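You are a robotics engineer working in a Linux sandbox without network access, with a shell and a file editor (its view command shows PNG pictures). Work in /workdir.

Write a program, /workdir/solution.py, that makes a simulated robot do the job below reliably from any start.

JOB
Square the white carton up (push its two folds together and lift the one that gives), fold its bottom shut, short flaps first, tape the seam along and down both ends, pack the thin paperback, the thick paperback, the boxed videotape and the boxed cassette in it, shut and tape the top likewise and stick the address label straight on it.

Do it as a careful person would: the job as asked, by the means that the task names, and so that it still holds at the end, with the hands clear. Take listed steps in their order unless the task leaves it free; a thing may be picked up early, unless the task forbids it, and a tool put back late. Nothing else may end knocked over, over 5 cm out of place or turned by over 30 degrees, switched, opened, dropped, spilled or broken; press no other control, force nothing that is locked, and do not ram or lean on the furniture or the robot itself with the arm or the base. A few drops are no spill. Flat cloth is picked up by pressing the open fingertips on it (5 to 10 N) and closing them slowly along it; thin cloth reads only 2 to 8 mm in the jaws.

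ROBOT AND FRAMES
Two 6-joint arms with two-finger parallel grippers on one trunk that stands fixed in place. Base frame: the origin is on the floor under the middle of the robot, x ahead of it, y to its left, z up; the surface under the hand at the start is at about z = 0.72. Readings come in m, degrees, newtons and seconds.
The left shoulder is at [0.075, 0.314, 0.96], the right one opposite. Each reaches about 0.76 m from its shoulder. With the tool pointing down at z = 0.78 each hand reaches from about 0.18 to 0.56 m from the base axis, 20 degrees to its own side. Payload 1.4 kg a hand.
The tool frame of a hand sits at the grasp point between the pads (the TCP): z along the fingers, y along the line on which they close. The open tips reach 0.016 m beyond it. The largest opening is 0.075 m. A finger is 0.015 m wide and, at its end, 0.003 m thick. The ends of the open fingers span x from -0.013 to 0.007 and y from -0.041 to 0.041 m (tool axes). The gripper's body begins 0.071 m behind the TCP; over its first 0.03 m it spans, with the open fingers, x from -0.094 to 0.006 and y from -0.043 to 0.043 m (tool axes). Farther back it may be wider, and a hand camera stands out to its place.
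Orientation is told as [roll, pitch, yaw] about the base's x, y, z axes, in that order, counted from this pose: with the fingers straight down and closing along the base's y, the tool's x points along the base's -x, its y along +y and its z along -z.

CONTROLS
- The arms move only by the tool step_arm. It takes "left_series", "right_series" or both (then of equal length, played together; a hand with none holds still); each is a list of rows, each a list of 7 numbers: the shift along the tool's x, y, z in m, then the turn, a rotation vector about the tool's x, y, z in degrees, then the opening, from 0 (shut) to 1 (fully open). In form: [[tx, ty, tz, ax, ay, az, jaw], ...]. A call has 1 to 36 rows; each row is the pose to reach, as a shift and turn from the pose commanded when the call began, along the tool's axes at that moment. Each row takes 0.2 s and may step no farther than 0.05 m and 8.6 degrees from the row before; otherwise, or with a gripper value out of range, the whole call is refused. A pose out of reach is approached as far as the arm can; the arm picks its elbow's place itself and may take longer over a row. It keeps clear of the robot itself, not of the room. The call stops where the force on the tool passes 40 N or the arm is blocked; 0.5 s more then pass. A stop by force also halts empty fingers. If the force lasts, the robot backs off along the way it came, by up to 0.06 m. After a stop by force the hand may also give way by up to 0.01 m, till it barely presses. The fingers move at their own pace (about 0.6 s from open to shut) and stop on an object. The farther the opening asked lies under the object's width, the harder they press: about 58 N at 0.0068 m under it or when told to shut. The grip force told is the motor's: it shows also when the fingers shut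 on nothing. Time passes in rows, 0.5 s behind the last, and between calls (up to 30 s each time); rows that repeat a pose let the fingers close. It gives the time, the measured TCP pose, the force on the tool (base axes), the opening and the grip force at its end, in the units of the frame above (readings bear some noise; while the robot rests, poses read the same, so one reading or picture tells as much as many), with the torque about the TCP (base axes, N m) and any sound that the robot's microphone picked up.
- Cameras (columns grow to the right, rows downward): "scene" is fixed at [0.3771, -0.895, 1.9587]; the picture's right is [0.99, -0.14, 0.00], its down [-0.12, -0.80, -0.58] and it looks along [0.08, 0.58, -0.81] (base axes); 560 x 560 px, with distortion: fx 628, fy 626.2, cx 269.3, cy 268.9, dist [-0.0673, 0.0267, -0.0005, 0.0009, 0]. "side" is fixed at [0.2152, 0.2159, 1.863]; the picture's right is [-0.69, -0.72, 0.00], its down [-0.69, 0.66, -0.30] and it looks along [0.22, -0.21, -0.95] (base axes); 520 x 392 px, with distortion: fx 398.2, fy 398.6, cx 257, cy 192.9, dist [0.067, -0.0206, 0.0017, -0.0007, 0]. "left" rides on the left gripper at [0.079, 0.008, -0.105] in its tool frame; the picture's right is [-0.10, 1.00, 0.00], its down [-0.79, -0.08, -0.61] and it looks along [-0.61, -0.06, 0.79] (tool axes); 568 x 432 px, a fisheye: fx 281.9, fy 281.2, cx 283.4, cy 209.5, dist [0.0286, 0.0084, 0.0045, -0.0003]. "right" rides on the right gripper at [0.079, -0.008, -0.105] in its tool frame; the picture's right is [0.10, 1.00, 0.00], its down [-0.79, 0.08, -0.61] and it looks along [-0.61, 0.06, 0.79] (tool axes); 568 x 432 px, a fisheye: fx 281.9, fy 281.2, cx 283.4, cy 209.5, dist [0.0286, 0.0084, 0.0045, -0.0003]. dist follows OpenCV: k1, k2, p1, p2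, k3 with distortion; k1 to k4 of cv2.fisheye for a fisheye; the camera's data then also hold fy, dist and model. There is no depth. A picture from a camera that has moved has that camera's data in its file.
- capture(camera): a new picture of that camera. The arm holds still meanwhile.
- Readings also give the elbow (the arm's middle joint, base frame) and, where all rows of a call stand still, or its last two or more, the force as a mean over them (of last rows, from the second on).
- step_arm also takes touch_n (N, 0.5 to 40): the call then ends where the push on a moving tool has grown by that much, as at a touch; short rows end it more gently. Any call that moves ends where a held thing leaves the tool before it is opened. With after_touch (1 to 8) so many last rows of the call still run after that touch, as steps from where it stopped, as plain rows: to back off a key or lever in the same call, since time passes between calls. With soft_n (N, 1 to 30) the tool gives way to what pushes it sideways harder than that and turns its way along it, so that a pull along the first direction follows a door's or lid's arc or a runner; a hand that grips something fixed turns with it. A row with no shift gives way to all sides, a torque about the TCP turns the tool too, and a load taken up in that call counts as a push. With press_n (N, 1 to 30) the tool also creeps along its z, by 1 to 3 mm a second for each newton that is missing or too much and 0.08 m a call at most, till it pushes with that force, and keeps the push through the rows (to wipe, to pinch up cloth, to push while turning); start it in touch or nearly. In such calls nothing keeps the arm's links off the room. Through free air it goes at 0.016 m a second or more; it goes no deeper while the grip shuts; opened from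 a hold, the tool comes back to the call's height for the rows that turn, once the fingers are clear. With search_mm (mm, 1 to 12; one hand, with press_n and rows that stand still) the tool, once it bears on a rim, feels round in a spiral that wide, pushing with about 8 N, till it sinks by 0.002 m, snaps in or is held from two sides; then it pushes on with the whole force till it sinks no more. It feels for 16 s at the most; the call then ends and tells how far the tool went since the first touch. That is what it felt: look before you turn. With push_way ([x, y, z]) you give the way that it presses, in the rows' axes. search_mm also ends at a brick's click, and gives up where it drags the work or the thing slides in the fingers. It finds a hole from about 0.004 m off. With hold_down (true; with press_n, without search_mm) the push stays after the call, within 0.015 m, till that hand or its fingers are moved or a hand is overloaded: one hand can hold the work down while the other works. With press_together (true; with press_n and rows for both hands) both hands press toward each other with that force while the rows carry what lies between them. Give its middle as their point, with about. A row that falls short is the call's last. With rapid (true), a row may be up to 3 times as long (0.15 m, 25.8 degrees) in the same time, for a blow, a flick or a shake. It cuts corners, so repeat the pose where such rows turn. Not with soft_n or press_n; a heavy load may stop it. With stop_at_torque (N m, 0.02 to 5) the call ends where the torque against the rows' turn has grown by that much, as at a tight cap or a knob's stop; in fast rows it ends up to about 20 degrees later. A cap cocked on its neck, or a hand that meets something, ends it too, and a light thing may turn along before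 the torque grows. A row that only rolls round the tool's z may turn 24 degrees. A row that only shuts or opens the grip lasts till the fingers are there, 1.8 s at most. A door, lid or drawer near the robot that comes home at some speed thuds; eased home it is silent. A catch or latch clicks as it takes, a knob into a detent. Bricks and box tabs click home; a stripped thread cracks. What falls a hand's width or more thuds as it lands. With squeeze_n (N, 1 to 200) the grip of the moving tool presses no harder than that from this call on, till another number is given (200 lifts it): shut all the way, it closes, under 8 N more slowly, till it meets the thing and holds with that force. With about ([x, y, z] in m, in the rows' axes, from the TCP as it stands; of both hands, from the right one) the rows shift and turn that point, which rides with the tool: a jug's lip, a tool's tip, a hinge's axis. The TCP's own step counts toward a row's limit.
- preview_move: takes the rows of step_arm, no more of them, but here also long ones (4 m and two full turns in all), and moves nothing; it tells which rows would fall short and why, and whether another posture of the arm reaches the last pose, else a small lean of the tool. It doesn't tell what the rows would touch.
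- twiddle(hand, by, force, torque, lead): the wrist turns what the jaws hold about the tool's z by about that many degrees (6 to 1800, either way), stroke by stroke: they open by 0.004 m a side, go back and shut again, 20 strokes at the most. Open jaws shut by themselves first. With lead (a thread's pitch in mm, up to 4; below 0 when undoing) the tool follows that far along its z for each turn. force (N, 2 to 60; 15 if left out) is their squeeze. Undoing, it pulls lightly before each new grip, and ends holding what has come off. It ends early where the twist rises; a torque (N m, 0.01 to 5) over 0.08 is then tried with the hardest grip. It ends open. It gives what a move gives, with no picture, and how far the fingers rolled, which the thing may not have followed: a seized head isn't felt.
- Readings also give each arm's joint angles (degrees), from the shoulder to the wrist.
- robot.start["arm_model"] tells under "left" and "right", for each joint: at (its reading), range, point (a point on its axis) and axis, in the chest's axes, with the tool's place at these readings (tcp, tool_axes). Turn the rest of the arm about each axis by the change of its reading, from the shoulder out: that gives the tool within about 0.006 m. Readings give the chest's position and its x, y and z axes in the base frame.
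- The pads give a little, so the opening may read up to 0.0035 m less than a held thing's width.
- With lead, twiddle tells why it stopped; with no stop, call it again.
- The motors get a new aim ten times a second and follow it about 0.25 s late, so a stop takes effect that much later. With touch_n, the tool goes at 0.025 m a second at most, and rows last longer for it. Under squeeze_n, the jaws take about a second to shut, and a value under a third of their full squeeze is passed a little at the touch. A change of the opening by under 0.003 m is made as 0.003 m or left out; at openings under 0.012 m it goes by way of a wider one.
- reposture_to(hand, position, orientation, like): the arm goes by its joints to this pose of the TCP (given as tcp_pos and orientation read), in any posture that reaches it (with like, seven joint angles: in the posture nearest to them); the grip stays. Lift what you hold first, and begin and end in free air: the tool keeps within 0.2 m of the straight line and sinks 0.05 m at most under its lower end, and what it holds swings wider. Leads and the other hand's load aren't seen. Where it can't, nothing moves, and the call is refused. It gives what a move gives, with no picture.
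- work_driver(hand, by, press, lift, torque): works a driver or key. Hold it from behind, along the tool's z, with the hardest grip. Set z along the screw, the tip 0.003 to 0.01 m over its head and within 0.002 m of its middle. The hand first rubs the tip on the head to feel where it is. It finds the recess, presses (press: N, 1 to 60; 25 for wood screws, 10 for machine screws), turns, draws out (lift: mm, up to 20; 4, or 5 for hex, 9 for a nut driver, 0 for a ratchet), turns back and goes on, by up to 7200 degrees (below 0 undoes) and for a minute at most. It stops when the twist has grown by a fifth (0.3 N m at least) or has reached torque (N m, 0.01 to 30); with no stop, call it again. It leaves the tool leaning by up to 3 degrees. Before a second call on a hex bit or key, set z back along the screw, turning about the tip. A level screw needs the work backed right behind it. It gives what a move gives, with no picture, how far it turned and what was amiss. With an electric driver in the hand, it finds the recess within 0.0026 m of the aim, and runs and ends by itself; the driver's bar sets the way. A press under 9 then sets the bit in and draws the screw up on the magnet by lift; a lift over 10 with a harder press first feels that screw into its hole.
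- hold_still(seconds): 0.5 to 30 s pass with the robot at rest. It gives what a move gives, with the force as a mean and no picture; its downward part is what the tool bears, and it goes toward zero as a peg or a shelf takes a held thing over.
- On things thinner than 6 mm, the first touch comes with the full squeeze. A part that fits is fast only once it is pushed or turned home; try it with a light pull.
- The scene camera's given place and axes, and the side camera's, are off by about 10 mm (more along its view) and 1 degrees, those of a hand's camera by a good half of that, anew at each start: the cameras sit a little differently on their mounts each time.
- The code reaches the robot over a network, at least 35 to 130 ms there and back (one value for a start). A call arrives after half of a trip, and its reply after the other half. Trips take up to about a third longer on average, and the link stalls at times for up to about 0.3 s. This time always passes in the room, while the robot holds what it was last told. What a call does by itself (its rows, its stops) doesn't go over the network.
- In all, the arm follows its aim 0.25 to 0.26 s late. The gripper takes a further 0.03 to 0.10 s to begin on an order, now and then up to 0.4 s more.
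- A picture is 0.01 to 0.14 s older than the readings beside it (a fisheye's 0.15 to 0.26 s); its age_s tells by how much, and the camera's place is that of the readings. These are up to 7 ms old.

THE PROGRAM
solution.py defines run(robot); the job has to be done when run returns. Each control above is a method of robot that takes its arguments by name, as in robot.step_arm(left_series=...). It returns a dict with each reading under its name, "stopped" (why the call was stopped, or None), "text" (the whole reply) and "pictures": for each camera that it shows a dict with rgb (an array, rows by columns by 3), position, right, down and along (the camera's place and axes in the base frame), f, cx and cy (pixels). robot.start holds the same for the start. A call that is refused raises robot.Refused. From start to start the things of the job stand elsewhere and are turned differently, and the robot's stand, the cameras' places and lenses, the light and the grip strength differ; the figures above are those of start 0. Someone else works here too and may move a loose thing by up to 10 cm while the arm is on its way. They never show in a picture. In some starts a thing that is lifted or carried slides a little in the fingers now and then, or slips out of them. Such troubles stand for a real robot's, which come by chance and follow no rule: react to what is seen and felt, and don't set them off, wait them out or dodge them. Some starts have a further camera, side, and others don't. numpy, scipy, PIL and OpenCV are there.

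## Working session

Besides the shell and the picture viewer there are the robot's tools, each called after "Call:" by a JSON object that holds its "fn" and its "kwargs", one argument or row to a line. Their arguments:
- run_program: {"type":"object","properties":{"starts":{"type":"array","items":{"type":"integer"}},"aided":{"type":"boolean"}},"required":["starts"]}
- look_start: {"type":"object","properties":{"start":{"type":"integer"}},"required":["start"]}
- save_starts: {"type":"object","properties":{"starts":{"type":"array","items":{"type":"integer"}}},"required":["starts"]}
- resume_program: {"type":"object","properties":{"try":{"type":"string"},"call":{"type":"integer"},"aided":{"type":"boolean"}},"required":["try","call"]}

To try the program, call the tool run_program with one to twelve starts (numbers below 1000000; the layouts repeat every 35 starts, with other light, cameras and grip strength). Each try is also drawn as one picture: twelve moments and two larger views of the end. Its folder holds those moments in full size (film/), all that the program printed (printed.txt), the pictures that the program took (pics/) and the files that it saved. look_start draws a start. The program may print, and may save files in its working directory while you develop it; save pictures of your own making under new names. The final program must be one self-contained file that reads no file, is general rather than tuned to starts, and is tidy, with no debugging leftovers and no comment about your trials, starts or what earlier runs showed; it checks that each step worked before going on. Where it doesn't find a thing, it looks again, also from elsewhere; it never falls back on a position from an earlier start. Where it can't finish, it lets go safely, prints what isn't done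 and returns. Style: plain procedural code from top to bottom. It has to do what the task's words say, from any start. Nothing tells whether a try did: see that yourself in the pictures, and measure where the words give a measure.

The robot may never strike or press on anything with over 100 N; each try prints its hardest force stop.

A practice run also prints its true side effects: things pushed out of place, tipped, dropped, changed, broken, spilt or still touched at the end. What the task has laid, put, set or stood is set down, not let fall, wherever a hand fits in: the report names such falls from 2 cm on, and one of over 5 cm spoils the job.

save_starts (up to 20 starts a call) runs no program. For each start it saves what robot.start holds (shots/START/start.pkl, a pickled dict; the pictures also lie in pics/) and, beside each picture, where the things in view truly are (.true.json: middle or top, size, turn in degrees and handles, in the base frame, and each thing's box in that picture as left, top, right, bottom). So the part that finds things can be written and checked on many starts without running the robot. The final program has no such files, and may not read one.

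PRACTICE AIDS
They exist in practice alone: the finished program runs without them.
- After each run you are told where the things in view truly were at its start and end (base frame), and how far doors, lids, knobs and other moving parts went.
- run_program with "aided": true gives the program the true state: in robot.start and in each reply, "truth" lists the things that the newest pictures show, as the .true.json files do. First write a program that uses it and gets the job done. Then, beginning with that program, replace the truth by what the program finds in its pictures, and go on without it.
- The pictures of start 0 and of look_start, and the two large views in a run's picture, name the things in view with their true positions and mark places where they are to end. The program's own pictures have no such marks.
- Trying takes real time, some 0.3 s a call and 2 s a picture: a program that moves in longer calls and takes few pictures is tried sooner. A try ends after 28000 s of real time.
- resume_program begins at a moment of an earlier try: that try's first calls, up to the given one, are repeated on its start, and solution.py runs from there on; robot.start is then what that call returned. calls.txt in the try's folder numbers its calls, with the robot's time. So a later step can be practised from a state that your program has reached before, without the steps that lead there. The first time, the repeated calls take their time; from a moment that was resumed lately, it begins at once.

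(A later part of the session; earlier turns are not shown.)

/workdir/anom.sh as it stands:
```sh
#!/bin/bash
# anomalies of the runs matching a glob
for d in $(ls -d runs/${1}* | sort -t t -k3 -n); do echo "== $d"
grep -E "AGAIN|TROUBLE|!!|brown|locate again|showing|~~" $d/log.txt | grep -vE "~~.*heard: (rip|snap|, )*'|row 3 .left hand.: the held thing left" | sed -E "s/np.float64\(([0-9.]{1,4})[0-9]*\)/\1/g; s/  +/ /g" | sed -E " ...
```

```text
truly, at the start (base frame, m): thin paperback middle [0.527, 0.223, 0.782], turned 98.0 degrees; white carton inside top [0.451, 0.062, 0.798], turned -88.0 degrees; thick paperback middle [0.52, 0.278, 0.783], turned 98.0 degrees; boxed videotape middle [0.512, 0.337, 0.78], turned 98.0 degrees; boxed cassette middle [0.505, 0.39, 0.763], turned 98.0 degrees; address label middle [0.405, -0.451, 0.803], turned -88.0 degrees; white carton back bottom flap middle [0.412, -0.09, 0.731], turned to 0.0 degrees (shut 90.0, open 0.0); white carton right bottom flap middle [0.417, -0.124, 0.724], turned to -0.0 degrees (shut 90.0, open 0.0); white carton front bottom flap middle [0.407, 0.06, 0.722], turned to 0.0 degrees (shut 90.0, open 0.0); white carton left bottom flap middle [0.409, 0.096, 0.728], turned to 0.0 degrees (shut 90.0, open 0.0); white carton back wall middle [0.513, -0.086, 0.731], turned to 178.0 degrees (shut 90.0, open 0.0); order rack middle [0.516, 0.306, 0.735], turned 98.0 degrees; white carton right wall middle [0.514, -0.121, 0.724], turned to 2.0 degrees (shut 90.0, open 0.0); white carton left wall middle [0.507, 0.099, 0.728], turned to 2.0 degrees (shut 90.0, open 0.0); blue tape gun middle [0.465, -0.307, 0.757], turned 4.0 degrees; white carton back top flap middle [0.614, -0.082, 0.731], turned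 to 0.0 degrees (shut 90.0, open 0.0)
truly, at the end (base frame, m): white carton middle [0.49, -0.035, 0.785], turned -94.0 degrees; address label middle [0.393, -0.031, 0.85], turned -4.0 degrees; white carton right top flap middle [0.409, -0.103, 0.844], turned to 89.8 degrees (shut 90.0, open 0.0); white carton back top flap middle [0.375, -0.028, 0.848], turned to 90.1 degrees (shut 90.0, open 0.0); white carton right wall middle [0.406, -0.142, 0.785], turned to 89.8 degrees (shut 90.0, open 0.0); white carton left top flap middle [0.418, 0.044, 0.844], turned to 89.8 degrees (shut 90.0, open 0.0); white carton front top flap middle [0.452, -0.032, 0.848], turned to 90.1 degrees (shut 90.0, open 0.0); white carton left wall middle [0.421, 0.082, 0.785], turned to 89.8 degrees (shut 90.0, open 0.0); white carton back wall middle [0.337, -0.025, 0.785], turned to 90.2 degrees (shut 90.0, open 0.0); blue tape gun middle [0.46, -0.307, 0.757], turned 3.0 degrees; order rack middle [0.516, 0.305, 0.735], turned 97.0 degrees; label feeder middle [0.431, -0.45, 0.765], turned -88.0 degrees; taping board middle [0.468, -0.381, 0.724], turned -88.0 degrees
truly, parts that move: white carton back bottom flap turns from 90 (shut) to 0 (open) degrees: 0 at the start, -34.5 to 90.3 on the way, 90 at the end; white carton right bottom flap turns from 90 (shut) to 0 (open) degrees: -0 at the start, -0.1 to 118.4 on the way, 89.7 at the end; white carton front bottom flap turns from 90 (shut) to 0 (open) degrees: 0 at the start, -3.9 to 90.3 on the way, 90.1 at the end; white carton left bottom flap turns from 90 (shut) to 0 (open) degrees: 0 at the start, 0 to 103.2 on the way, 89.7 at the end; white carton back wall turns from 90 (shut) to 0 (open) degrees: 178 at the start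, 45 to 178 on the way, 90.2 at the end; white carton right wall turns from 90 (shut) to 0 (open) degrees: 2 at the start, 2 to 135.1 on the way, 89.8 at the end; white carton left wall turns from 90 (shut) to 0 (open) degrees: 2 at the start, 2 to 135.1 on the way, 89.8 at the end; white carton back top flap turns from 90 (shut) to 0 (open) degrees: 0 at the start, -2.5 to 90.3 on the way, 90.1 at the end
The carton is packed, taped and labelled.

start 93: the program ran to its end; ended at 1097 s after 779 calls; force stops 0; side effects: none; picture: runs/116_start93/film.png
truly, at the start (base frame, m): white carton middle [0.486, -0.02, 0.722], turned -65.0 degrees; thin paperback middle [0.586, 0.195, 0.782], turned 116.0 degrees; white carton inside top [0.434, -0.044, 0.798], turned -65.0 degrees; thick paperback middle [0.561, 0.245, 0.783], turned 116.0 degrees; boxed videotape middle [0.535, 0.298, 0.78], turned 116.0 degrees; boxed cassette middle [0.511, 0.345, 0.763], turned 116.0 degrees; address label middle [0.388, -0.53, 0.803], turned -91.0 degrees; white carton left bottom flap middle [0.383, -0.029, 0.728], turned to 0.0 degrees (shut 90.0, open 0.0); white carton front bottom flap middle [0.394, -0.062, 0.722], turned to 0.0 degrees (shut 90.0, open 0.0); white carton back bottom flap middle [0.457, -0.198, 0.731], turned to 0.0 degrees (shut 90.0, open 0.0); white carton left wall middle [0.471, 0.012, 0.728], turned to 2.0 degrees (shut 90.0, open 0.0); white carton back wall middle [0.549, -0.155, 0.731], turned to 178.0 degrees (shut 90.0, open 0.0); white carton right wall middle [0.564, -0.187, 0.724], turned to 2.0 degrees (shut 90.0, open 0.0); blue tape gun middle [0.454, -0.389, 0.757], turned 1.0 degrees; white carton left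 top flap middle [0.559, 0.053, 0.728], turned to 0.0 degrees (shut 90.0, open 0.0); white carton front top flap middle [0.578, 0.023, 0.722], turned to 0.0 degrees (shut 90.0, open 0.0)
truly, at the end (base frame, m): white carton middle [0.491, -0.023, 0.785], turned -93.0 degrees; address label middle [0.395, -0.02, 0.85], turned -4.0 degrees; white carton right top flap middle [0.411, -0.093, 0.844], turned to 89.8 degrees (shut 90.0, open 0.0); white carton left top flap middle [0.418, 0.055, 0.844], turned to 89.8 degrees (shut 90.0, open 0.0); white carton back top flap middle [0.376, -0.017, 0.848], turned to 90.1 degrees (shut 90.0, open 0.0); white carton right wall middle [0.409, -0.131, 0.785], turned to 89.9 degrees (shut 90.0, open 0.0); white carton left wall middle [0.42, 0.093, 0.785], turned to 89.9 degrees (shut 90.0, open 0.0); white carton front top flap middle [0.453, -0.021, 0.848], turned to 90.1 degrees (shut 90.0, open 0.0); white carton back wall middle [0.337, -0.015, 0.785], turned to 90.1 degrees (shut 90.0, open 0.0); blue tape gun middle [0.455, -0.391, 0.757], turned 1.0 degrees; order rack middle [0.549, 0.27, 0.735], turned 116.0 degrees; taping board middle [0.454, -0.463, 0.724], turned -91.0 degrees; label feeder middle [0.414, -0.53, 0.765], turned -91.0 degrees
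truly, parts that move: white carton left bottom flap turns from 90 (shut) to 0 (open) degrees: 0 at the start, 0 to 108.6 on the way, 89.7 at the end; white carton front bottom flap turns from 90 (shut) to 0 (open) degrees: 0 at the start, -0.3 to 90.3 on the way, 90.1 at the end; white carton back bottom flap turns from 90 (shut) to 0 (open) degrees: 0 at the start, -20.6 to 90.3 on the way, 90 at the end; white carton left wall turns from 90 (shut) to 0 (open) degrees: 2 at the start, 2 to 135.1 on the way, 89.9 at the end; white carton back wall turns from 90 (shut) to 0 (open) degrees: 178 at the start, 45 to 178 on the way, 90.1 at the end; white carton right wall turns from 90 (shut) to 0 (open) degrees: 2 at the start, 2 to 135.1 on the way, 89.9 at the end; white carton left top flap turns from 90 (shut) to 0 (open) degrees: 0 at the start, 0 to 94 on the way, 89.8 at the end; white carton front top flap turns from 90 (shut) to 0 (open) degrees: 0 at the start, -18.9 to 90.3 on the way, 90.1 at the end
The carton is packed, taped and labelled.

start 94: the program ran to its end; ended at 649 s after 421 calls; force stops 0; side effects: post carton is still touched; picture: runs/116_start94/film.png
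truly, at the start (base frame, m): thin paperback middle [0.615, 0.389, 0.782], turned 113.0 degrees; white carton inside top [0.46, 0.143, 0.798], turned -71.0 degrees; thick paperback middle [0.593, 0.44, 0.783], turned 113.0 degrees; boxed videotape middle [0.57, 0.495, 0.78], turned 113.0 degrees; boxed cassette middle [0.549, 0.543, 0.763], turned 113.0 degrees; address label middle [0.455, -0.408, 0.803], turned -88.0 degrees; white carton back bottom flap middle [0.466, -0.013, 0.731], turned to 0.0 degrees (shut 90.0, open 0.0); white carton front bottom flap middle [0.418, 0.129, 0.722], turned to 0.0 degrees (shut 90.0, open 0.0); white carton right bottom flap middle [0.481, -0.045, 0.724], turned to -0.0 degrees (shut 90.0, open 0.0); white carton left bottom flap middle [0.411, 0.164, 0.728], turned to 0.0 degrees (shut 90.0, open 0.0); white carton back wall middle [0.562, 0.019, 0.731], turned to 178.0 degrees (shut 90.0, open 0.0); white carton right wall middle [0.573, -0.014, 0.724], turned to 2.0 degrees (shut 90.0, open 0.0); white carton left wall middle [0.503, 0.195, 0.728], turned to 2.0 degrees (shut 90.0, open 0.0); blue tape gun middle [0.514, -0.264, 0.757], turned 4.0 degrees
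truly, at the end (base frame, m): white carton middle [0.237, 0.037, 0.843], turned -52.0 degrees; thin paperback middle [0.615, 0.389, 0.782], turned 113.0 degrees; white carton inside top [0.279, 0.086, 0.913], turned -52.0 degrees; thick paperback middle [0.593, 0.44, 0.783], turned 113.0 degrees; boxed videotape middle [0.57, 0.495, 0.78], turned 113.0 degrees; boxed cassette middle [0.549, 0.543, 0.763], turned 113.0 degrees; address label middle [0.455, -0.408, 0.803], turned -88.0 degrees; white carton back bottom flap middle [0.306, 0.11, 0.927], turned to 89.4 degrees (shut 90.0, open 0.0); white carton left bottom flap middle [0.234, 0.143, 0.902], turned to 89.7 degrees (shut 90.0, open 0.0); white carton back wall middle [0.352, 0.133, 0.874], turned to 90.1 degrees (shut 90.0, open 0.0); white carton front bottom flap middle [0.248, 0.062, 0.911], turned to 89.9 degrees (shut 90.0, open 0.0); white carton left wall middle [0.227, 0.172, 0.838], turned to 89.9 degrees (shut 90.0, open 0.0); white carton right bottom flap middle [0.323, 0.028, 0.929], turned to 89.7 degrees (shut 90.0, open 0.0); white carton right wall middle [0.362, -0.002, 0.879], turned to 89.9 degrees (shut 90.0, open 0.0); white carton back top flap middle [0.38, 0.131, 0.776], turned to 0.4 degrees (shut 90.0, open 0.0); white carton front top flap middle [0.265, 0.035, 0.745], turned to 1.0 degrees (shut 90.0, open 0.0)
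truly, parts that move: white carton back bottom flap turns from 90 (shut) to 0 (open) degrees: 0 at the start, -12.5 to 90.3 on the way, 89.4 at the end; white carton front bottom flap turns from 90 (shut) to 0 (open) degrees: 0 at the start, -4.6 to 90.3 on the way, 89.9 at the end; white carton right bottom flap turns from 90 (shut) to 0 (open) degrees: -0 at the start, -0 to 118.6 on the way, 89.7 at the end; white carton left bottom flap turns from 90 (shut) to 0 (open) degrees: 0 at the start, -1 to 104.7 on the way, 89.7 at the end; white carton back wall turns from 90 (shut) to 0 (open) degrees: 178 at the start, 45 to 178 on the way, 90.1 at the end; white carton right wall turns from 90 (shut) to 0 (open) degrees: 2 at the start, 2 to 135 on the way, 89.9 at the end; white carton left wall turns from 90 (shut) to 0 (open) degrees: 2 at the start, 2 to 135 on the way, 89.9 at the end; white carton left top flap turns from 90 (shut) to 0 (open) degrees: 0 at the start, 0 to 0 on the way, 0 at the end
Stopped: the carton is not found. Not done: tape the bottom, lay the carton down, stand the carton on its bottom, pack the thin paperback, pack the thick paperback, pack the boxed videotape, pack the boxed cassette, crease the near top flap, fold the short top flaps, fold the long top flaps, tape the top, put the tape gun back, stick the label on.

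start 95: the program ran to its end; ended at 1115 s after 777 calls; force stops 0; side effects: none; picture: runs/116_start95/film.png
truly, at the start (base frame, m): white carton middle [0.39, -0.027, 0.722], turned -93.0 degrees; thin paperback middle [0.417, 0.339, 0.782], turned -60.0 degrees; white carton inside top [0.333, -0.025, 0.798], turned -93.0 degrees; thick paperback middle [0.445, 0.29, 0.783], turned -60.0 degrees; boxed videotape middle [0.475, 0.239, 0.78], turned -60.0 degrees; boxed cassette middle [0.501, 0.193, 0.763], turned -60.0 degrees; address label middle [0.354, -0.523, 0.803], turned -84.0 degrees; white carton back bottom flap middle [0.281, -0.172, 0.731], turned to 0.0 degrees (shut 90.0, open 0.0); white carton back wall middle [0.383, -0.177, 0.731], turned to 178.0 degrees (shut 90.0, open 0.0); white carton front bottom flap middle [0.289, -0.022, 0.722], turned to 0.0 degrees (shut 90.0, open 0.0); order rack middle [0.459, 0.266, 0.735], turned -60.0 degrees; white carton left bottom flap middle [0.294, 0.012, 0.728], turned to 0.0 degrees (shut 90.0, open 0.0); white carton left wall middle [0.392, 0.008, 0.728], turned to 2.0 degrees (shut 90.0, open 0.0); white carton back top flap middle [0.484, -0.182, 0.731], turned to 0.0 degrees (shut 90.0, open 0.0); white carton right top flap middle [0.478, -0.217, 0.724], turned to -0.0 degrees (shut 90.0, open 0.0); white carton front top flap middle [0.491, -0.032, 0.722], turned to 0.0 degrees (shut 90.0, open 0.0)
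truly, at the end (base frame, m): white carton middle [0.499, -0.025, 0.785], turned -92.0 degrees; address label middle [0.397, -0.024, 0.85], turned -2.0 degrees; white carton right top flap middle [0.419, -0.096, 0.844], turned to 89.9 degrees (shut 90.0, open 0.0); white carton left top flap middle [0.425, 0.051, 0.844], turned to 89.8 degrees (shut 90.0, open 0.0); white carton back top flap middle [0.383, -0.021, 0.848], turned to 90.2 degrees (shut 90.0, open 0.0); white carton right wall middle [0.418, -0.134, 0.785], turned to 89.8 degrees (shut 90.0, open 0.0); white carton left wall middle [0.426, 0.089, 0.785], turned to 89.8 degrees (shut 90.0, open 0.0); white carton front top flap middle [0.461, -0.024, 0.848], turned to 90.1 degrees (shut 90.0, open 0.0); white carton back wall middle [0.345, -0.02, 0.785], turned to 90.2 degrees (shut 90.0, open 0.0); order rack middle [0.459, 0.266, 0.735], turned -60.0 degrees; blue tape gun middle [0.406, -0.375, 0.757], turned 6.0 degrees; taping board middle [0.412, -0.45, 0.724], turned -84.0 degrees; label feeder middle [0.38, -0.521, 0.765], turned -84.0 degrees
truly, parts that move: white carton back bottom flap turns from 90 (shut) to 0 (open) degrees: 0 at the start, -15.6 to 90.3 on the way, 90 at the end; white carton back wall turns from 90 (shut) to 0 (open) degrees: 178 at the start, 45 to 178 on the way, 90.2 at the end; white carton front bottom flap turns from 90 (shut) to 0 (open) degrees: 0 at the start, -2.4 to 90.3 on the way, 90 at the end; white carton left bottom flap turns from 90 (shut) to 0 (open) degrees: 0 at the start, -2 to 105.2 on the way, 89.7 at the end; white carton left wall turns from 90 (shut) to 0 (open) degrees: 2 at the start, 2 to 135 on the way, 89.8 at the end; white carton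 back top flap turns from 90 (shut) to 0 (open) degrees: 0 at the start, -0.8 to 90.3 on the way, 90.2 at the end; white carton right top flap turns from 90 (shut) to 0 (open) degrees: -0 at the start, -1.9 to 94.1 on the way, 89.9 at the end; white carton front top flap turns from 90 (shut) to 0 (open) degrees: 0 at the start, -11 to 90.3 on the way, 90.1 at the end
The carton is packed, taped and labelled.

start 96: the program ran to its end; ended at 1099 s after 774 calls; force stops 0; side effects: none; picture: runs/116_start96/film.png
truly, at the start (base frame, m): white carton middle [0.455, 0.063, 0.722], turned -75.0 degrees; thin paperback middle [0.329, 0.349, 0.782], turned -15.0 degrees; white carton inside top [0.4, 0.049, 0.798], turned -75.0 degrees; thick paperback middle [0.383, 0.335, 0.783], turned -15.0 degrees; boxed videotape middle [0.44, 0.319, 0.78], turned -15.0 degrees; boxed cassette middle [0.491, 0.305, 0.763], turned -15.0 degrees; address label middle [0.394, -0.455, 0.803], turned -89.0 degrees; white carton back bottom flap middle [0.396, -0.108, 0.731], turned to 0.0 degrees (shut 90.0, open 0.0); white carton front bottom flap middle [0.357, 0.037, 0.722], turned to 0.0 degrees (shut 90.0, open 0.0); white carton left bottom flap middle [0.352, 0.072, 0.728], turned to 0.0 degrees (shut 90.0, open 0.0); white carton back wall middle [0.494, -0.081, 0.731], turned to 178.0 degrees (shut 90.0, open 0.0); white carton left wall middle [0.446, 0.097, 0.728], turned to 2.0 degrees (shut 90.0, open 0.0); order rack middle [0.41, 0.327, 0.735], turned -15.0 degrees; blue tape gun middle [0.455, -0.312, 0.757], turned 3.0 degrees; white carton back top flap middle [0.592, -0.055, 0.731], turned to 0.0 degrees (shut 90.0, open 0.0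); white carton left top flap middle [0.54, 0.123, 0.728], turned to 0.0 degrees (shut 90.0, open 0.0)
truly, at the end (base frame, m): white carton middle [0.487, -0.038, 0.785], turned -104.0 degrees; address label middle [0.398, -0.014, 0.85], turned -15.0 degrees; white carton right top flap middle [0.395, -0.091, 0.844], turned to 89.9 degrees (shut 90.0, open 0.0); white carton right wall middle [0.385, -0.128, 0.785], turned to 89.7 degrees (shut 90.0, open 0.0); white carton left top flap middle [0.431, 0.052, 0.844], turned to 89.9 degrees (shut 90.0, open 0.0); white carton back top flap middle [0.375, -0.01, 0.848], turned to 90.2 degrees (shut 90.0, open 0.0); white carton front top flap middle [0.45, -0.029, 0.848], turned to 90.2 degrees (shut 90.0, open 0.0); white carton left wall middle [0.44, 0.089, 0.785], turned to 89.7 degrees (shut 90.0, open 0.0); white carton back wall middle [0.338, -0.001, 0.785], turned to 90.3 degrees (shut 90.0, open 0.0); order rack middle [0.41, 0.327, 0.735], turned -15.0 degrees; blue tape gun middle [0.453, -0.323, 0.757], turned 2.0 degrees; label feeder middle [0.42, -0.455, 0.765], turned -89.0 degrees; taping board middle [0.458, -0.386, 0.724], turned -89.0 degrees
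truly, parts that move: white carton back bottom flap turns from 90 (shut) to 0 (open) degrees: 0 at the start, -17.6 to 90.3 on the way, 90 at the end; white carton front bottom flap turns from 90 (shut) to 0 (open) degrees: 0 at the start, -6.5 to 90.3 on the way, 90.1 at the end; white carton left bottom flap turns from 90 (shut) to 0 (open) degrees: 0 at the start, -1.1 to 103.9 on the way, 89.7 at the end; white carton back wall turns from 90 (shut) to 0 (open) degrees: 178 at the start, 45 to 178 on the way, 90.3 at the end; white carton left wall turns from 90 (shut) to 0 (open) degrees: 2 at the start, 2 to 135.1 on the way, 89.7 at the end; white carton back top flap turns from 90 (shut) to 0 (open) degrees: 0 at the start, -1.2 to 90.3 on the way, 90.2 at the end; white carton left top flap turns from 90 (shut) to 0 (open) degrees: 0 at the start, 0 to 94.1 on the way, 89.9 at the end; white carton right bottom flap turns from 90 (shut) to 0 (open) degrees: -0 at the start, -0 to 119.4 on the way, 89.7 at the end
The carton is packed, taped and labelled.

start 97: the program ran to its end; ended at 1226 s after 877 calls; force stops 0; side effects: none; picture: runs/116_start97/film.png
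truly, at the start (base frame, m): white carton middle [0.446, 0.068, 0.722], turned -84.0 degrees; thin paperback middle [0.417, 0.274, 0.782], turned 88.0 degrees; white carton inside top [0.389, 0.062, 0.798], turned -84.0 degrees; thick paperback middle [0.418, 0.33, 0.783], turned 88.0 degrees; boxed videotape middle [0.42, 0.39, 0.78], turned 88.0 degrees; boxed cassette middle [0.422, 0.443, 0.763], turned 88.0 degrees; address label middle [0.485, -0.428, 0.803], turned -80.0 degrees; white carton back bottom flap middle [0.36, -0.091, 0.731], turned to 0.0 degrees (shut 90.0, open 0.0); white carton front bottom flap middle [0.345, 0.058, 0.722], turned to 0.0 degrees (shut 90.0, open 0.0); white carton left bottom flap middle [0.346, 0.093, 0.728], turned to 0.0 degrees (shut 90.0, open 0.0); white carton back wall middle [0.461, -0.081, 0.731], turned to 178.0 degrees (shut 90.0, open 0.0); white carton left wall middle [0.443, 0.103, 0.728], turned to 2.0 degrees (shut 90.0, open 0.0); order rack middle [0.419, 0.358, 0.735], turned 88.0 degrees; white carton back top flap middle [0.562, -0.072, 0.731], turned to 0.0 degrees (shut 90.0, open 0.0); white carton front top flap middle [0.547, 0.078, 0.722], turned to 0.0 degrees (shut 90.0, open 0.0); white carton left top flap middle [0.54, 0.112, 0.728], turned to 0.0 degrees (shut 90.0, open 0.0)
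truly, at the end (base frame, m): white carton middle [0.525, -0.027, 0.785], turned -93.0 degrees; address label middle [0.426, -0.022, 0.85], turned -4.0 degrees; white carton right top flap middle [0.443, -0.096, 0.844], turned to 89.8 degrees (shut 90.0, open 0.0); white carton back top flap middle [0.409, -0.02, 0.848], turned to 90.2 degrees (shut 90.0, open 0.0); white carton left top flap middle [0.453, 0.051, 0.844], turned to 89.8 degrees (shut 90.0, open 0.0); white carton right wall middle [0.441, -0.134, 0.785], turned to 89.7 degrees (shut 90.0, open 0.0); white carton left wall middle [0.455, 0.089, 0.785], turned to 89.7 degrees (shut 90.0, open 0.0); white carton back wall middle [0.371, -0.018, 0.785], turned to 90.3 degrees (shut 90.0, open 0.0); white carton front top flap middle [0.487, -0.024, 0.848], turned to 90.1 degrees (shut 90.0, open 0.0); order rack middle [0.418, 0.358, 0.735], turned 88.0 degrees; blue tape gun middle [0.522, -0.278, 0.757], turned 11.0 degrees; label feeder middle [0.511, -0.424, 0.765], turned -80.0 degrees; taping board middle [0.537, -0.35, 0.724], turned -80.0 degrees
truly, parts that move: white carton back bottom flap turns from 90 (shut) to 0 (open) degrees: 0 at the start, -16.3 to 90.3 on the way, 90 at the end; white carton front bottom flap turns from 90 (shut) to 0 (open) degrees: 0 at the start, -3.5 to 90.3 on the way, 90 at the end; white carton left bottom flap turns from 90 (shut) to 0 (open) degrees: 0 at the start, 0 to 107 on the way, 89.7 at the end; white carton back wall turns from 90 (shut) to 0 (open) degrees: 178 at the start, 45 to 178 on the way, 90.3 at the end; white carton left wall turns from 90 (shut) to 0 (open) degrees: 2 at the start, 2 to 135 on the way, 89.7 at the end; white carton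 back top flap turns from 90 (shut) to 0 (open) degrees: 0 at the start, -1.5 to 90.3 on the way, 90.2 at the end; white carton front top flap turns from 90 (shut) to 0 (open) degrees: 0 at the start, -12.3 to 90.3 on the way, 90.1 at the end; white carton left top flap turns from 90 (shut) to 0 (open) degrees: 0 at the start, 0 to 94.1 on the way, 89.8 at the end
The carton is packed, taped and labelled.

start 98: the program ran to its end; ended at 1075 s after 779 calls; force stops 0; side effects: none; picture: runs/116_start98/film.png
truly, at the start (base frame, m): white carton middle [0.436, 0.114, 0.722], turned -90.0 degrees; thin paperback middle [0.569, 0.502, 0.782], turned -121.0 degrees; white carton inside top [0.379, 0.115, 0.798], turned -90.0 degrees; thick paperback middle [0.54, 0.454, 0.783], turned -121.0 degrees; boxed videotape middle [0.509, 0.403, 0.78], turned -121.0 degrees; boxed cassette middle [0.482, 0.358, 0.763], turned -121.0 degrees; address label middle [0.468, -0.427, 0.803], turned -84.0 degrees; white carton back bottom flap middle [0.333, -0.035, 0.731], turned to 0.0 degrees (shut 90.0, open 0.0); white carton front bottom flap middle [0.334, 0.115, 0.722], turned to 0.0 degrees (shut 90.0, open 0.0); white carton back wall middle [0.435, -0.036, 0.731], turned to 178.0 degrees (shut 90.0, open 0.0); white carton left bottom flap middle [0.338, 0.15, 0.728], turned to 0.0 degrees (shut 90.0, open 0.0); white carton left wall middle [0.436, 0.149, 0.728], turned to 2.0 degrees (shut 90.0, open 0.0); white carton back top flap middle [0.536, -0.036, 0.731], turned to 0.0 degrees (shut 90.0, open 0.0); white carton front top flap middle [0.537, 0.114, 0.722], turned to 0.0 degrees (shut 90.0, open 0.0); white carton left top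 flap middle [0.533, 0.149, 0.728], turned to 0.0 degrees (shut 90.0, open 0.0); blue tape gun middle [0.516, -0.279, 0.757], turned 8.0 degrees
truly, at the end (base frame, m): white carton middle [0.513, -0.047, 0.785], turned -93.0 degrees; address label middle [0.421, -0.039, 0.85], turned -4.0 degrees; white carton right top flap middle [0.432, -0.116, 0.844], turned to 89.8 degrees (shut 90.0, open 0.0); white carton back top flap middle [0.397, -0.04, 0.848], turned to 90.2 degrees (shut 90.0, open 0.0); white carton right wall middle [0.429, -0.154, 0.785], turned to 89.9 degrees (shut 90.0, open 0.0); white carton left top flap middle [0.44, 0.031, 0.844], turned to 89.8 degrees (shut 90.0, open 0.0); white carton back wall middle [0.359, -0.038, 0.785], turned to 90.1 degrees (shut 90.0, open 0.0); white carton front top flap middle [0.475, -0.044, 0.848], turned to 90.1 degrees (shut 90.0, open 0.0); white carton left wall middle [0.442, 0.07, 0.785], turned to 89.9 degrees (shut 90.0, open 0.0); blue tape gun middle [0.513, -0.281, 0.757], turned 8.0 degrees; label feeder middle [0.494, -0.425, 0.765], turned -84.0 degrees; taping board middle [0.526, -0.353, 0.724], turned -84.0 degrees; order rack middle [0.525, 0.43, 0.735], turned -121.0 degrees
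truly, parts that move: white carton back bottom flap turns from 90 (shut) to 0 (open) degrees: 0 at the start, -23.7 to 90.3 on the way, 90 at the end; white carton front bottom flap turns from 90 (shut) to 0 (open) degrees: 0 at the start, -3.4 to 90.3 on the way, 90 at the end; white carton back wall turns from 90 (shut) to 0 (open) degrees: 178 at the start, 45 to 178 on the way, 90.1 at the end; white carton left bottom flap turns from 90 (shut) to 0 (open) degrees: 0 at the start, -3.2 to 107.6 on the way, 89.7 at the end; white carton left wall turns from 90 (shut) to 0 (open) degrees: 2 at the start, 2 to 135 on the way, 89.9 at the end; white carton back top flap turns from 90 (shut) to 0 (open) degrees: 0 at the start, -0.5 to 90.3 on the way, 90.2 at the end; white carton front top flap turns from 90 (shut) to 0 (open) degrees: 0 at the start, -18.5 to 90.3 on the way, 90.1 at the end; white carton left top flap turns from 90 (shut) to 0 (open) degrees: 0 at the start, 0 to 94.1 on the way, 89.8 at the end
The carton is packed, taped and labelled.

start 99: the program ran to its end; ended at 1161 s after 834 calls; force stops 7, the hardest at 56 N; side effects: tape board was pushed out of place; post rack was pushed out of place; picture: runs/116_start99/film.png
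truly, at the start (base frame, m): white carton middle [0.435, 0.138, 0.722], turned -62.0 degrees; thin paperback middle [0.309, 0.381, 0.782], turned 11.0 degrees; white carton inside top [0.385, 0.112, 0.798], turned -62.0 degrees; thick paperback middle [0.364, 0.392, 0.783], turned 11.0 degrees; boxed videotape middle [0.422, 0.403, 0.78], turned 11.0 degrees; boxed cassette middle [0.474, 0.413, 0.763], turned 11.0 degrees; address label middle [0.391, -0.41, 0.803], turned -90.0 degrees; white carton front bottom flap middle [0.346, 0.091, 0.722], turned to 0.0 degrees (shut 90.0, open 0.0); white carton left bottom flap middle [0.333, 0.124, 0.728], turned to 0.0 degrees (shut 90.0, open 0.0); white carton back bottom flap middle [0.416, -0.042, 0.731], turned to 0.0 degrees (shut 90.0, open 0.0); white carton left wall middle [0.419, 0.169, 0.728], turned to 2.0 degrees (shut 90.0, open 0.0); white carton back wall middle [0.505, 0.006, 0.731], turned to 178.0 degrees (shut 90.0, open 0.0); order rack middle [0.391, 0.397, 0.735], turned 11.0 degrees; white carton left top flap middle [0.505, 0.215, 0.728], turned to 0.0 degrees (shut 90.0, open 0.0); white carton front top flap middle [0.525, 0.186, 0.722], turned to 0.0 degrees (shut 90.0, open 0.0); blue tape gun middle [0.455, -0.268, 0.757], turned 2.0 degrees
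truly, at the end (base frame, m): white carton middle [0.563, -0.135, 0.785], turned -20.0 degrees; thin paperback middle [0.561, -0.149, 0.781], turned -96.0 degrees; thick paperback middle [0.552, -0.175, 0.782], turned -95.0 degrees; boxed videotape middle [0.538, -0.202, 0.78], turned 117.0 degrees; boxed cassette middle [0.549, -0.276, 0.762], turned -20.0 degrees; address label middle [0.395, -0.458, 0.803], turned -110.0 degrees; white carton left top flap middle [0.462, -0.181, 0.866], turned to 55.6 degrees (shut 90.0, open 0.0); white carton left wall middle [0.432, -0.17, 0.785], turned to 89.8 degrees (shut 90.0, open 0.0); white carton back top flap middle [0.508, -0.291, 0.884], turned to -17.9 degrees (shut 90.0, open 0.0); white carton back wall middle [0.512, -0.28, 0.785], turned to 90.2 degrees (shut 90.0, open 0.0); blue tape gun middle [0.579, -0.156, 0.879], turned -58.0 degrees; white carton front top flap middle [0.576, -0.101, 0.86], turned to -72.0 degrees (shut 90.0, open 0.0); white carton back bottom flap middle [0.525, -0.244, 0.722], turned to 90.0 degrees (shut 90.0, open 0.0); label feeder middle [0.42, -0.467, 0.765], turned -110.0 degrees; white carton right top flap middle [0.647, -0.246, 0.882], turned to -5.7 degrees (shut 90.0, open 0.0); taping board middle [0.479, -0.416, 0.724], turned -110.0 degrees
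truly, parts that move: white carton front bottom flap turns from 90 (shut) to 0 (open) degrees: 0 at the start, -5 to 90.3 on the way, 90 at the end; white carton left bottom flap turns from 90 (shut) to 0 (open) degrees: 0 at the start, -1.9 to 104.1 on the way, 89.7 at the end; white carton back bottom flap turns from 90 (shut) to 0 (open) degrees: 0 at the start, -17.4 to 90.3 on the way, 90 at the end; white carton left wall turns from 90 (shut) to 0 (open) degrees: 2 at the start, 2 to 135 on the way, 89.8 at the end; white carton back wall turns from 90 (shut) to 0 (open) degrees: 178 at the start, 45 to 178 on the way, 90.2 at the end; white carton left top flap turns from 90 (shut) to 0 (open) degrees: 0 at the start, -0.3 to 94.1 on the way, 55.6 at the end; white carton front top flap turns from 90 (shut) to 0 (open) degrees: 0 at the start, -98.5 to 9.7 on the way, -72 at the end; white carton right bottom flap turns from 90 (shut) to 0 (open) degrees: -0 at the start, -0 to 118.8 on the way, 89.7 at the end
Stopped: the carton is not found. Not done: tape the top, put the tape gun back, stick the label on.
While letting go: the gun is not found.

start 100: the program ran to its end; ended at 1117 s after 766 calls; force stops 0; side effects: none; picture: runs/116_start100/film.png
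truly, at the start (base frame, m): white carton middle [0.503, -0.06, 0.722], turned -99.0 degrees; thin paperback middle [0.496, 0.227, 0.782], turned 110.0 degrees; white carton inside top [0.447, -0.051, 0.798], turned -99.0 degrees; thick paperback middle [0.476, 0.28, 0.783], turned 110.0 degrees; boxed videotape middle [0.455, 0.336, 0.78], turned 110.0 degrees; boxed cassette middle [0.437, 0.385, 0.763], turned 110.0 degrees; address label middle [0.444, -0.567, 0.803], turned -94.0 degrees; label feeder middle [0.47, -0.569, 0.765], turned -94.0 degrees; blue tape gun middle [0.517, -0.43, 0.757], turned -2.0 degrees; white carton right bottom flap middle [0.377, -0.227, 0.724], turned to -0.0 degrees (shut 90.0, open 0.0); taping board middle [0.514, -0.504, 0.724], turned -94.0 degrees; white carton back bottom flap middle [0.379, -0.192, 0.731], turned to 0.0 degrees (shut 90.0, open 0.0); order rack middle [0.466, 0.306, 0.735], turned 110.0 degrees; white carton right wall middle [0.473, -0.243, 0.724], turned to 2.0 degrees (shut 90.0, open 0.0); white carton back wall middle [0.479, -0.208, 0.731], turned to 178.0 degrees (shut 90.0, open 0.0)
truly, at the end (base frame, m): white carton middle [0.526, -0.027, 0.785], turned -95.0 degrees; address label middle [0.433, -0.015, 0.85], turned -5.0 degrees; white carton right top flap middle [0.443, -0.095, 0.844], turned to 89.8 degrees (shut 90.0, open 0.0); white carton back top flap middle [0.411, -0.019, 0.848], turned to 90.2 degrees (shut 90.0, open 0.0); white carton left top flap middle [0.456, 0.052, 0.844], turned to 89.8 degrees (shut 90.0, open 0.0); white carton right wall middle [0.44, -0.133, 0.785], turned to 89.4 degrees (shut 90.0, open 0.0); white carton left wall middle [0.459, 0.09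, 0.785], turned to 89.4 degrees (shut 90.0, open 0.0); white carton back wall middle [0.373, -0.015, 0.785], turned to 90.6 degrees (shut 90.0, open 0.0); white carton front top flap middle [0.488, -0.024, 0.848], turned to 90.1 degrees (shut 90.0, open 0.0); order rack middle [0.467, 0.306, 0.735], turned 110.0 degrees; blue tape gun middle [0.515, -0.43, 0.757], turned -3.0 degrees
truly, parts that move: white carton right bottom flap turns from 90 (shut) to 0 (open) degrees: -0 at the start, -0 to 122.3 on the way, 89.7 at the end; white carton back bottom flap turns from 90 (shut) to 0 (open) degrees: 0 at the start, -11.7 to 90.3 on the way, 90 at the end; white carton right wall turns from 90 (shut) to 0 (open) degrees: 2 at the start, 2 to 135.1 on the way, 89.4 at the end; white carton back wall turns from 90 (shut) to 0 (open) degrees: 178 at the start, 45 to 178 on the way, 90.6 at the end; white carton back top flap turns from 90 (shut) to 0 (open) degrees: 0 at the start, -6.4 to 90.3 on the way, 90.2 at the end; white carton front bottom flap turns from 90 (shut) to 0 (open) degrees: 0 at the start, -1.4 to 90.3 on the way, 90.1 at the end; white carton left bottom flap turns from 90 (shut) to 0 (open) degrees: 0 at the start, 0 to 104.9 on the way, 89.8 at the end; white carton left wall turns from 90 (shut) to 0 (open) degrees: 2 at the start, 2 to 135.1 on the way, 89.4 at the end
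The carton is packed, taped and labelled.
```

```bash
cd /workdir; ./anom.sh 116 | cut -c1-330 | grep -v "^ brown \[1.0, 1.0, 1.0\]| brown \[1.0, 1.0, 1.0\]| showing 0.0|$" | grep -B1 -v "^=="; sed -n '/mark fold the long bottom/,$p' runs/116_start94/log.txt | grep -v "see gun" | cut -c1-175 | head -90
```

```text
== runs/116_start93
 AGAIN the long flaps are not both held down| brown [1.0, 1.0, 1.0]| brown [1.0, 1.0, 1.0]| showing 0.0|
== runs/116_start94
 !! call 336 row 1 (left hand): the arm was blocked (arm near the other arm)| locate again 0.3438| locate again 0.3295| locate again 0.4348| TROUBLE the carton is not found|
--
== runs/116_start98
 brown [1.0, 1.0, 1.0]| AGAIN a short flap has sprung up| brown [1.0, 1.0, 1.0]| showing 0.0|
== runs/116_start99
 brown [1.0, 1.0, 1.0]| !! call 604 row 5 (left hand): passed its limit at 44 N (the readings are from after the stop)| !! call 636 row 6 (left hand): passed its limit at 42 N (the readings are from after the stop)| !! call 737 row 2 (left hand): passed its limit at 46 N (the readings are from after the stop)| !! call 770 row 17
== runs/116_start100
 brown [0.76, 1.0, 1.0]| brown [1.0, 1.0, 1.0]| showing 0.0|
#### mark fold the long bottom flaps call 210 t 347.0
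   parking [-0.1983 -0.0213 48.9409] 0.0173
   find gun [ 0.432 -0.282] 3.8 0.28
   room at gun 0.0164
   G taken n 223 handle [ 429. -284.  757.] 3.0 0 w 0.0218 grip [19.  0. -4.] true [21.  2. -4.] rot [ 0.  -0.   0.5] err [ 2. -1.  0.] q [ 3. 52. 84. 44. 90. -1.]
   G carried 0.025 n 225 handle [ 325. -362.  782.] 50.0 1 w 0.0218 grip [19.  0. -4.] true [20.  0. -3.] rot [-0.  -0.1 -0.7] err [-2. -1.  0.] q [ -2.  27. 123.  32.  90. -5
#### mark parked call 227 t 369.1
   bring 0 0.013
   carry [  0.437  -0.028 125.243  34.165  37.389  -3.579  38.935  31.43   -1.028] 0.0082
   [squeezed] t=389.9 n=238 at [435. -49. 857.] az 125.5 sh 89 fl [88. 43. 84. 40.] seen 0.78 | err [ 2.  1. -2.] -0.4 tilt 90 | b36 f43 l87 l90 r86
        l tip [117.   1. -72.] err [ 24.  -3. -21.] rerr [-2. -8. -0.] F [ 4.  0. -2.] w 0.0
        r tip [-114.    1.  -73.] err [-21.  -2. -11.] rerr [-2.  6.  0.] F [-11.  -6.  -2.] w 0.0
   [carried] t=403.1 n=246 at [436. -25. 857.] az 126.0 sh 87 fl [87. 41. 86. 46.] seen 0.71 | err [ 7. -0. -2.] -0.9 tilt 90 | b36 f43 l87 l90 r86
   bring 1 -0.0023
   carry [  0.445  -0.029 118.79   37.205  30.431  -0.742  37.796  44.652  -0.031] 0.0129
   [squeezed] t=417.4 n=251 at [436. -25. 857.] az 126.0 sh 87 fl [87. 41. 86. 46.] seen 0.71 | err [ 6.  3. -3.] -1.9 tilt 90 | b36 f43 l87 l90 r86
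        l tip [116.   3. -71.] err [ 22.   1. -20.] rerr [-1. -7. -0.] F [11.  0.  0.] w 0.0
        r tip [-116.   -4.  -71.] err [-23.  -9.  -7.] rerr [-2.  7. -1.] F [-2.  5. -0.] w 0.0
   [carried] t=430.2 n=259 at [446. -25. 857.] az 120.2 sh 88 fl [85. 41. 81. 38.] seen 0.82 | err [ 5.  0. -2.] 0.3 tilt 90 | b36 f43 l87 l90 r86
   bring 2 -0.0232
   carry [  0.441  -0.025 123.629  40.974  15.393   0.006  35.916  28.353  -0.428] 0.0128
   [squeezed] t=443.9 n=264 at [446. -25. 857.] az 120.2 sh 88 fl [85. 41. 81. 38.] seen 0.82 | err [ 1.  1. -2.] 0.3 tilt 90 | b36 f43 l87 l90 r86
        l tip [116.   4. -70.] err [ 18.   6. -16.] rerr [ 0. -5. -0.] F [10.  0.  1.] w 0.0
        r tip [-114.    2.  -73.] err [-22.  -3. -10.] rerr [-1.  6. -0.] F [-12.  -5.   1.] w 0.0
   [carried] t=456.4 n=272 at [442. -23. 857.] az 124.4 sh 88 fl [85. 41. 84. 46.] seen 0.80 | err [ 5.  0. -3.] -0.5 tilt 90 | b36 f43 l87 l90 r86
   [creased] t=456.4 n=272 at [442. -23. 857.] az 124.4 sh 88 fl [85. 41. 84. 46.] seen 0.80 | err [ 5.  0. -3.] -0.5 tilt 90 | b36 f43 l87 l90 r86
   [held] t=467.0 n=283 at [443. -24. 857.] az 125.0 sh 89 fl [90. 91. 90. 84.] seen 0.85 | err [ 2. -0. -2.] 0.1 tilt 90 | b90 f90 l90 l90 r90
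        l tip [46. -2.  8.] err [-53. -15.  63.] rerr [-5. 17. -2.] F [ 1. -0. 17.] w 0.0443
#### mark held call 283 t 467.0
   find gun [ 0.33  -0.365] 52.7 0.25
   room at gun 0.0145
   G taken n 290 handle [ 329. -365.  757.] 52.0 0 w 0.0218 grip [40.  0. -5.] true [41.  1. -5.] rot [ 0.  -0.   0.5] err [-2.  2. -1.] q [-15.  27. 133.  20.  88. 113.]
   R 297 [-145.  -55.  -59.    0.    0.] is [-142.    3.  -50.] [-141.    7.  -49.] beta -62 trim [-2. -2. -4.] carton [-2.  0.  2.] -56.0
   ~~ call 298 ['heard: rip']
   R 300 [-126.  -55.  -59.    4.    0.] is [-130.   -4.  -54.] [-127.    1.  -50.] beta -61 trim [-2.  0. -5.] carton [-2.  0.  2.] -56.0
   ~~ call 301 ['heard: rip']
   R 303 [-126.  -25.  -59.    4.    0.] is [-128.   -5.  -27.] [-127.    1.  -24.] beta -60 trim [-2.  4. -3.] carton [-2.  0.  2.] -56.0
   ~~ call 304 ['heard: rip']
   R 306 [-126.    3.  -58.    3.    0.] is [-118.    4.   11.] [-117.    9.   14.] beta -62 trim [-2.  1. -9.] carton [-2.  0.  2.] -56.0
   R 309 [-102.   33.    0.    0.    0.] is [-99.   3.  27.] [-101.    5.   29.] beta -1 trim [-4. -1. -5.] carton [-2.  0.  2.] -56.0
   ~~ call 310 ['heard: rip']
   R 312 [-100.   16.    0.    0.   -5.] is [-103.   -3.   17.] [-103.    1.   16.] beta 0 trim [-2.  1. -5.] carton [-2.  0.  2.] -56.0
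   ~~ call 313 ['heard: rip']
   R 315 [-70.  16.   3.   0.  -6.] is [-76.  -4.  17.] [-76.  -2.  16.] beta 4 trim [ 2.  4. -5.] carton [-2.  0.  2.] -56.0
   ~~ call 316 ['heard: rip']
   R 318 [-30.  16.   3.   0.  -6.] is [-33.  -5.  18.] [-33.  -1.  16.] beta 4 trim [ 4.  7. -5.] carton [-2.  0.  2.] -56.0
   ~~ call 319 ['heard: rip']
   R 321 [15. 16.  3.  0. -6.] is [12. -1. 16.] [12.  3. 16.] beta 4 trim [ 6.  8. -5.] carton [-2.  0.  2.] -56.0
   [hold] t=515.9 n=326 at [442. -24. 858.] az 124.6 sh 90 fl [90. 91. 90. 82.] seen 1.00 | err [ 2. -1. -2.] -0.3 tilt 90 | b90 f90 l90 l90 r90
        l tip [ 87. -58.   5.] err [-7. 15. 42.] rerr [ 7.  8. -3.] F [-1. -3. 16.] w 0.0
#### mark hold call 326 t 515.9
   ~~ call 327 ['heard: rip, rip']
   R 329 [60. 16. 12.  0. -6.] is [67.  2. 15.] [67.  6. 15.] beta 11 trim [ 2.  6. -5.] carton [-2.  1.  2.] -56.0
   ~~ call 330 ['heard: rip']
   R 332 [110.  16.  20.   0.  -4.] is [124.  10.   2.] [128.  14.   3.] beta 18 trim [-6. -1. -5.] carton [-2.  1.  2.] -56.0
   R 335 [140. -14.  56.   0.   0.] is [118.   2.  18.] [117.   7.  18.] beta 36 trim [-3. -1. -3.] carton [-2.  1.  2.] -56.0
   !! call 336 step_arm stopped in row 1 (left hand): the arm was blocked (arm near the other arm); the commanded pose is now the measured one
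   R 338 [126. -14.  56.  -4.   0.] is [118.   7.  12.] [119.  12.  11.] beta 36 trim [-2. -0. -1.] carton [-2.  1.  2.] -56.0
   ~~ call 339 ['heard: rip']
   R 341 [126. -35.  56.  -4.   0.] is [81.  9. 15.] [82. 11. 14.] beta 69 trim [-2. -6. -9.] carton [-2.  1.  2.] -56.0
   ~~ call 342 ['heard: rip']
   R 344 [126. -55.  56.  -4.   0.] is [70.  4. 14.] [71.  7. 14.] beta 75 trim [ -2.  -9. -17.] carton [-2.  1.  2.] -56.0
   ~~ call 345 ['heard: rip']
   R 347 [126. -55.  28.  -3.   0.] is [ 47. -13.  11.] [ 40. -14.  14.] beta 50 trim [ -2.  -1. -20.] carton [-2.  1.  2.] -56.0
   R 350 [145. -55.  28.   0.   0.] is [ 95. -21.   7.] [ 82. -35.  16.] beta 45 trim [  6.   7. -20.] carton [-2.  1.  2.] -56.0
   R 353 [126. -55.  20.  -3.   0.] is [ 72. -33.   9.] [ 58. -46.  18.] beta 38 trim [  6.  15. -20.] carton [-2.  1.  2.] -56.0
   R 356 [145. -55.  20.   0.   0.] is [114. -31.  10.] [100. -45.  19.] beta 33 trim [ 14.  20. -20.] carton [-1.  2.  2.] -56.0
   R 359 [126. -55.  12.  -3.   0.] is [ 90. -64.  24.] [ 90. -57.  19.] beta 19 trim [ 14.  20. -20.] carton [-2.  1.  2.] -56.0
   R 362 [145. -55.  12.   0.   0.] is [102. -48.  22.] [100. -45.  19.] beta 22 trim [ 20.  20. -20.] carton [-2.  1.  2.] -56.0
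   ~~ call 363 ['heard: snap']
   R 365 [-40.  80.   0.   0.   0.] is [-24.  14.  70.] [-22.  19.  72.] beta 1 trim [ 12.  12. -13.] carton [-2.  1.  2.] -56.0
   locate again 0.3438
   locate again 0.3295
   locate again 0.4348
   TROUBLE the carton is not found
   find gun [ 0.337 -0.359] 53.2 0.24
   room at gun 0.0192
   G taken n 415 handle [ 336. -360.  757.] 52.0 0 w 0.0218 grip [18.  0. -4.] true [20.  1. -4.] rot [ 0.  -0.1  0.5] err [-2.  1. -0.] q [ -1.  33. 122.  27.  90. -54.]
   G carried 0.025 n 417 handle [ 432. -285.  785.] 4.0 1 w 0.0218 grip [18.  0. -4.] true [19.  1. -4.] rot [ 0.  -0.1  1.3] err [ 1. -1.  3.] q [ 3. 49. 83. 48. 90. -2.]
```

View /workdir/runs/116_start94/film.png

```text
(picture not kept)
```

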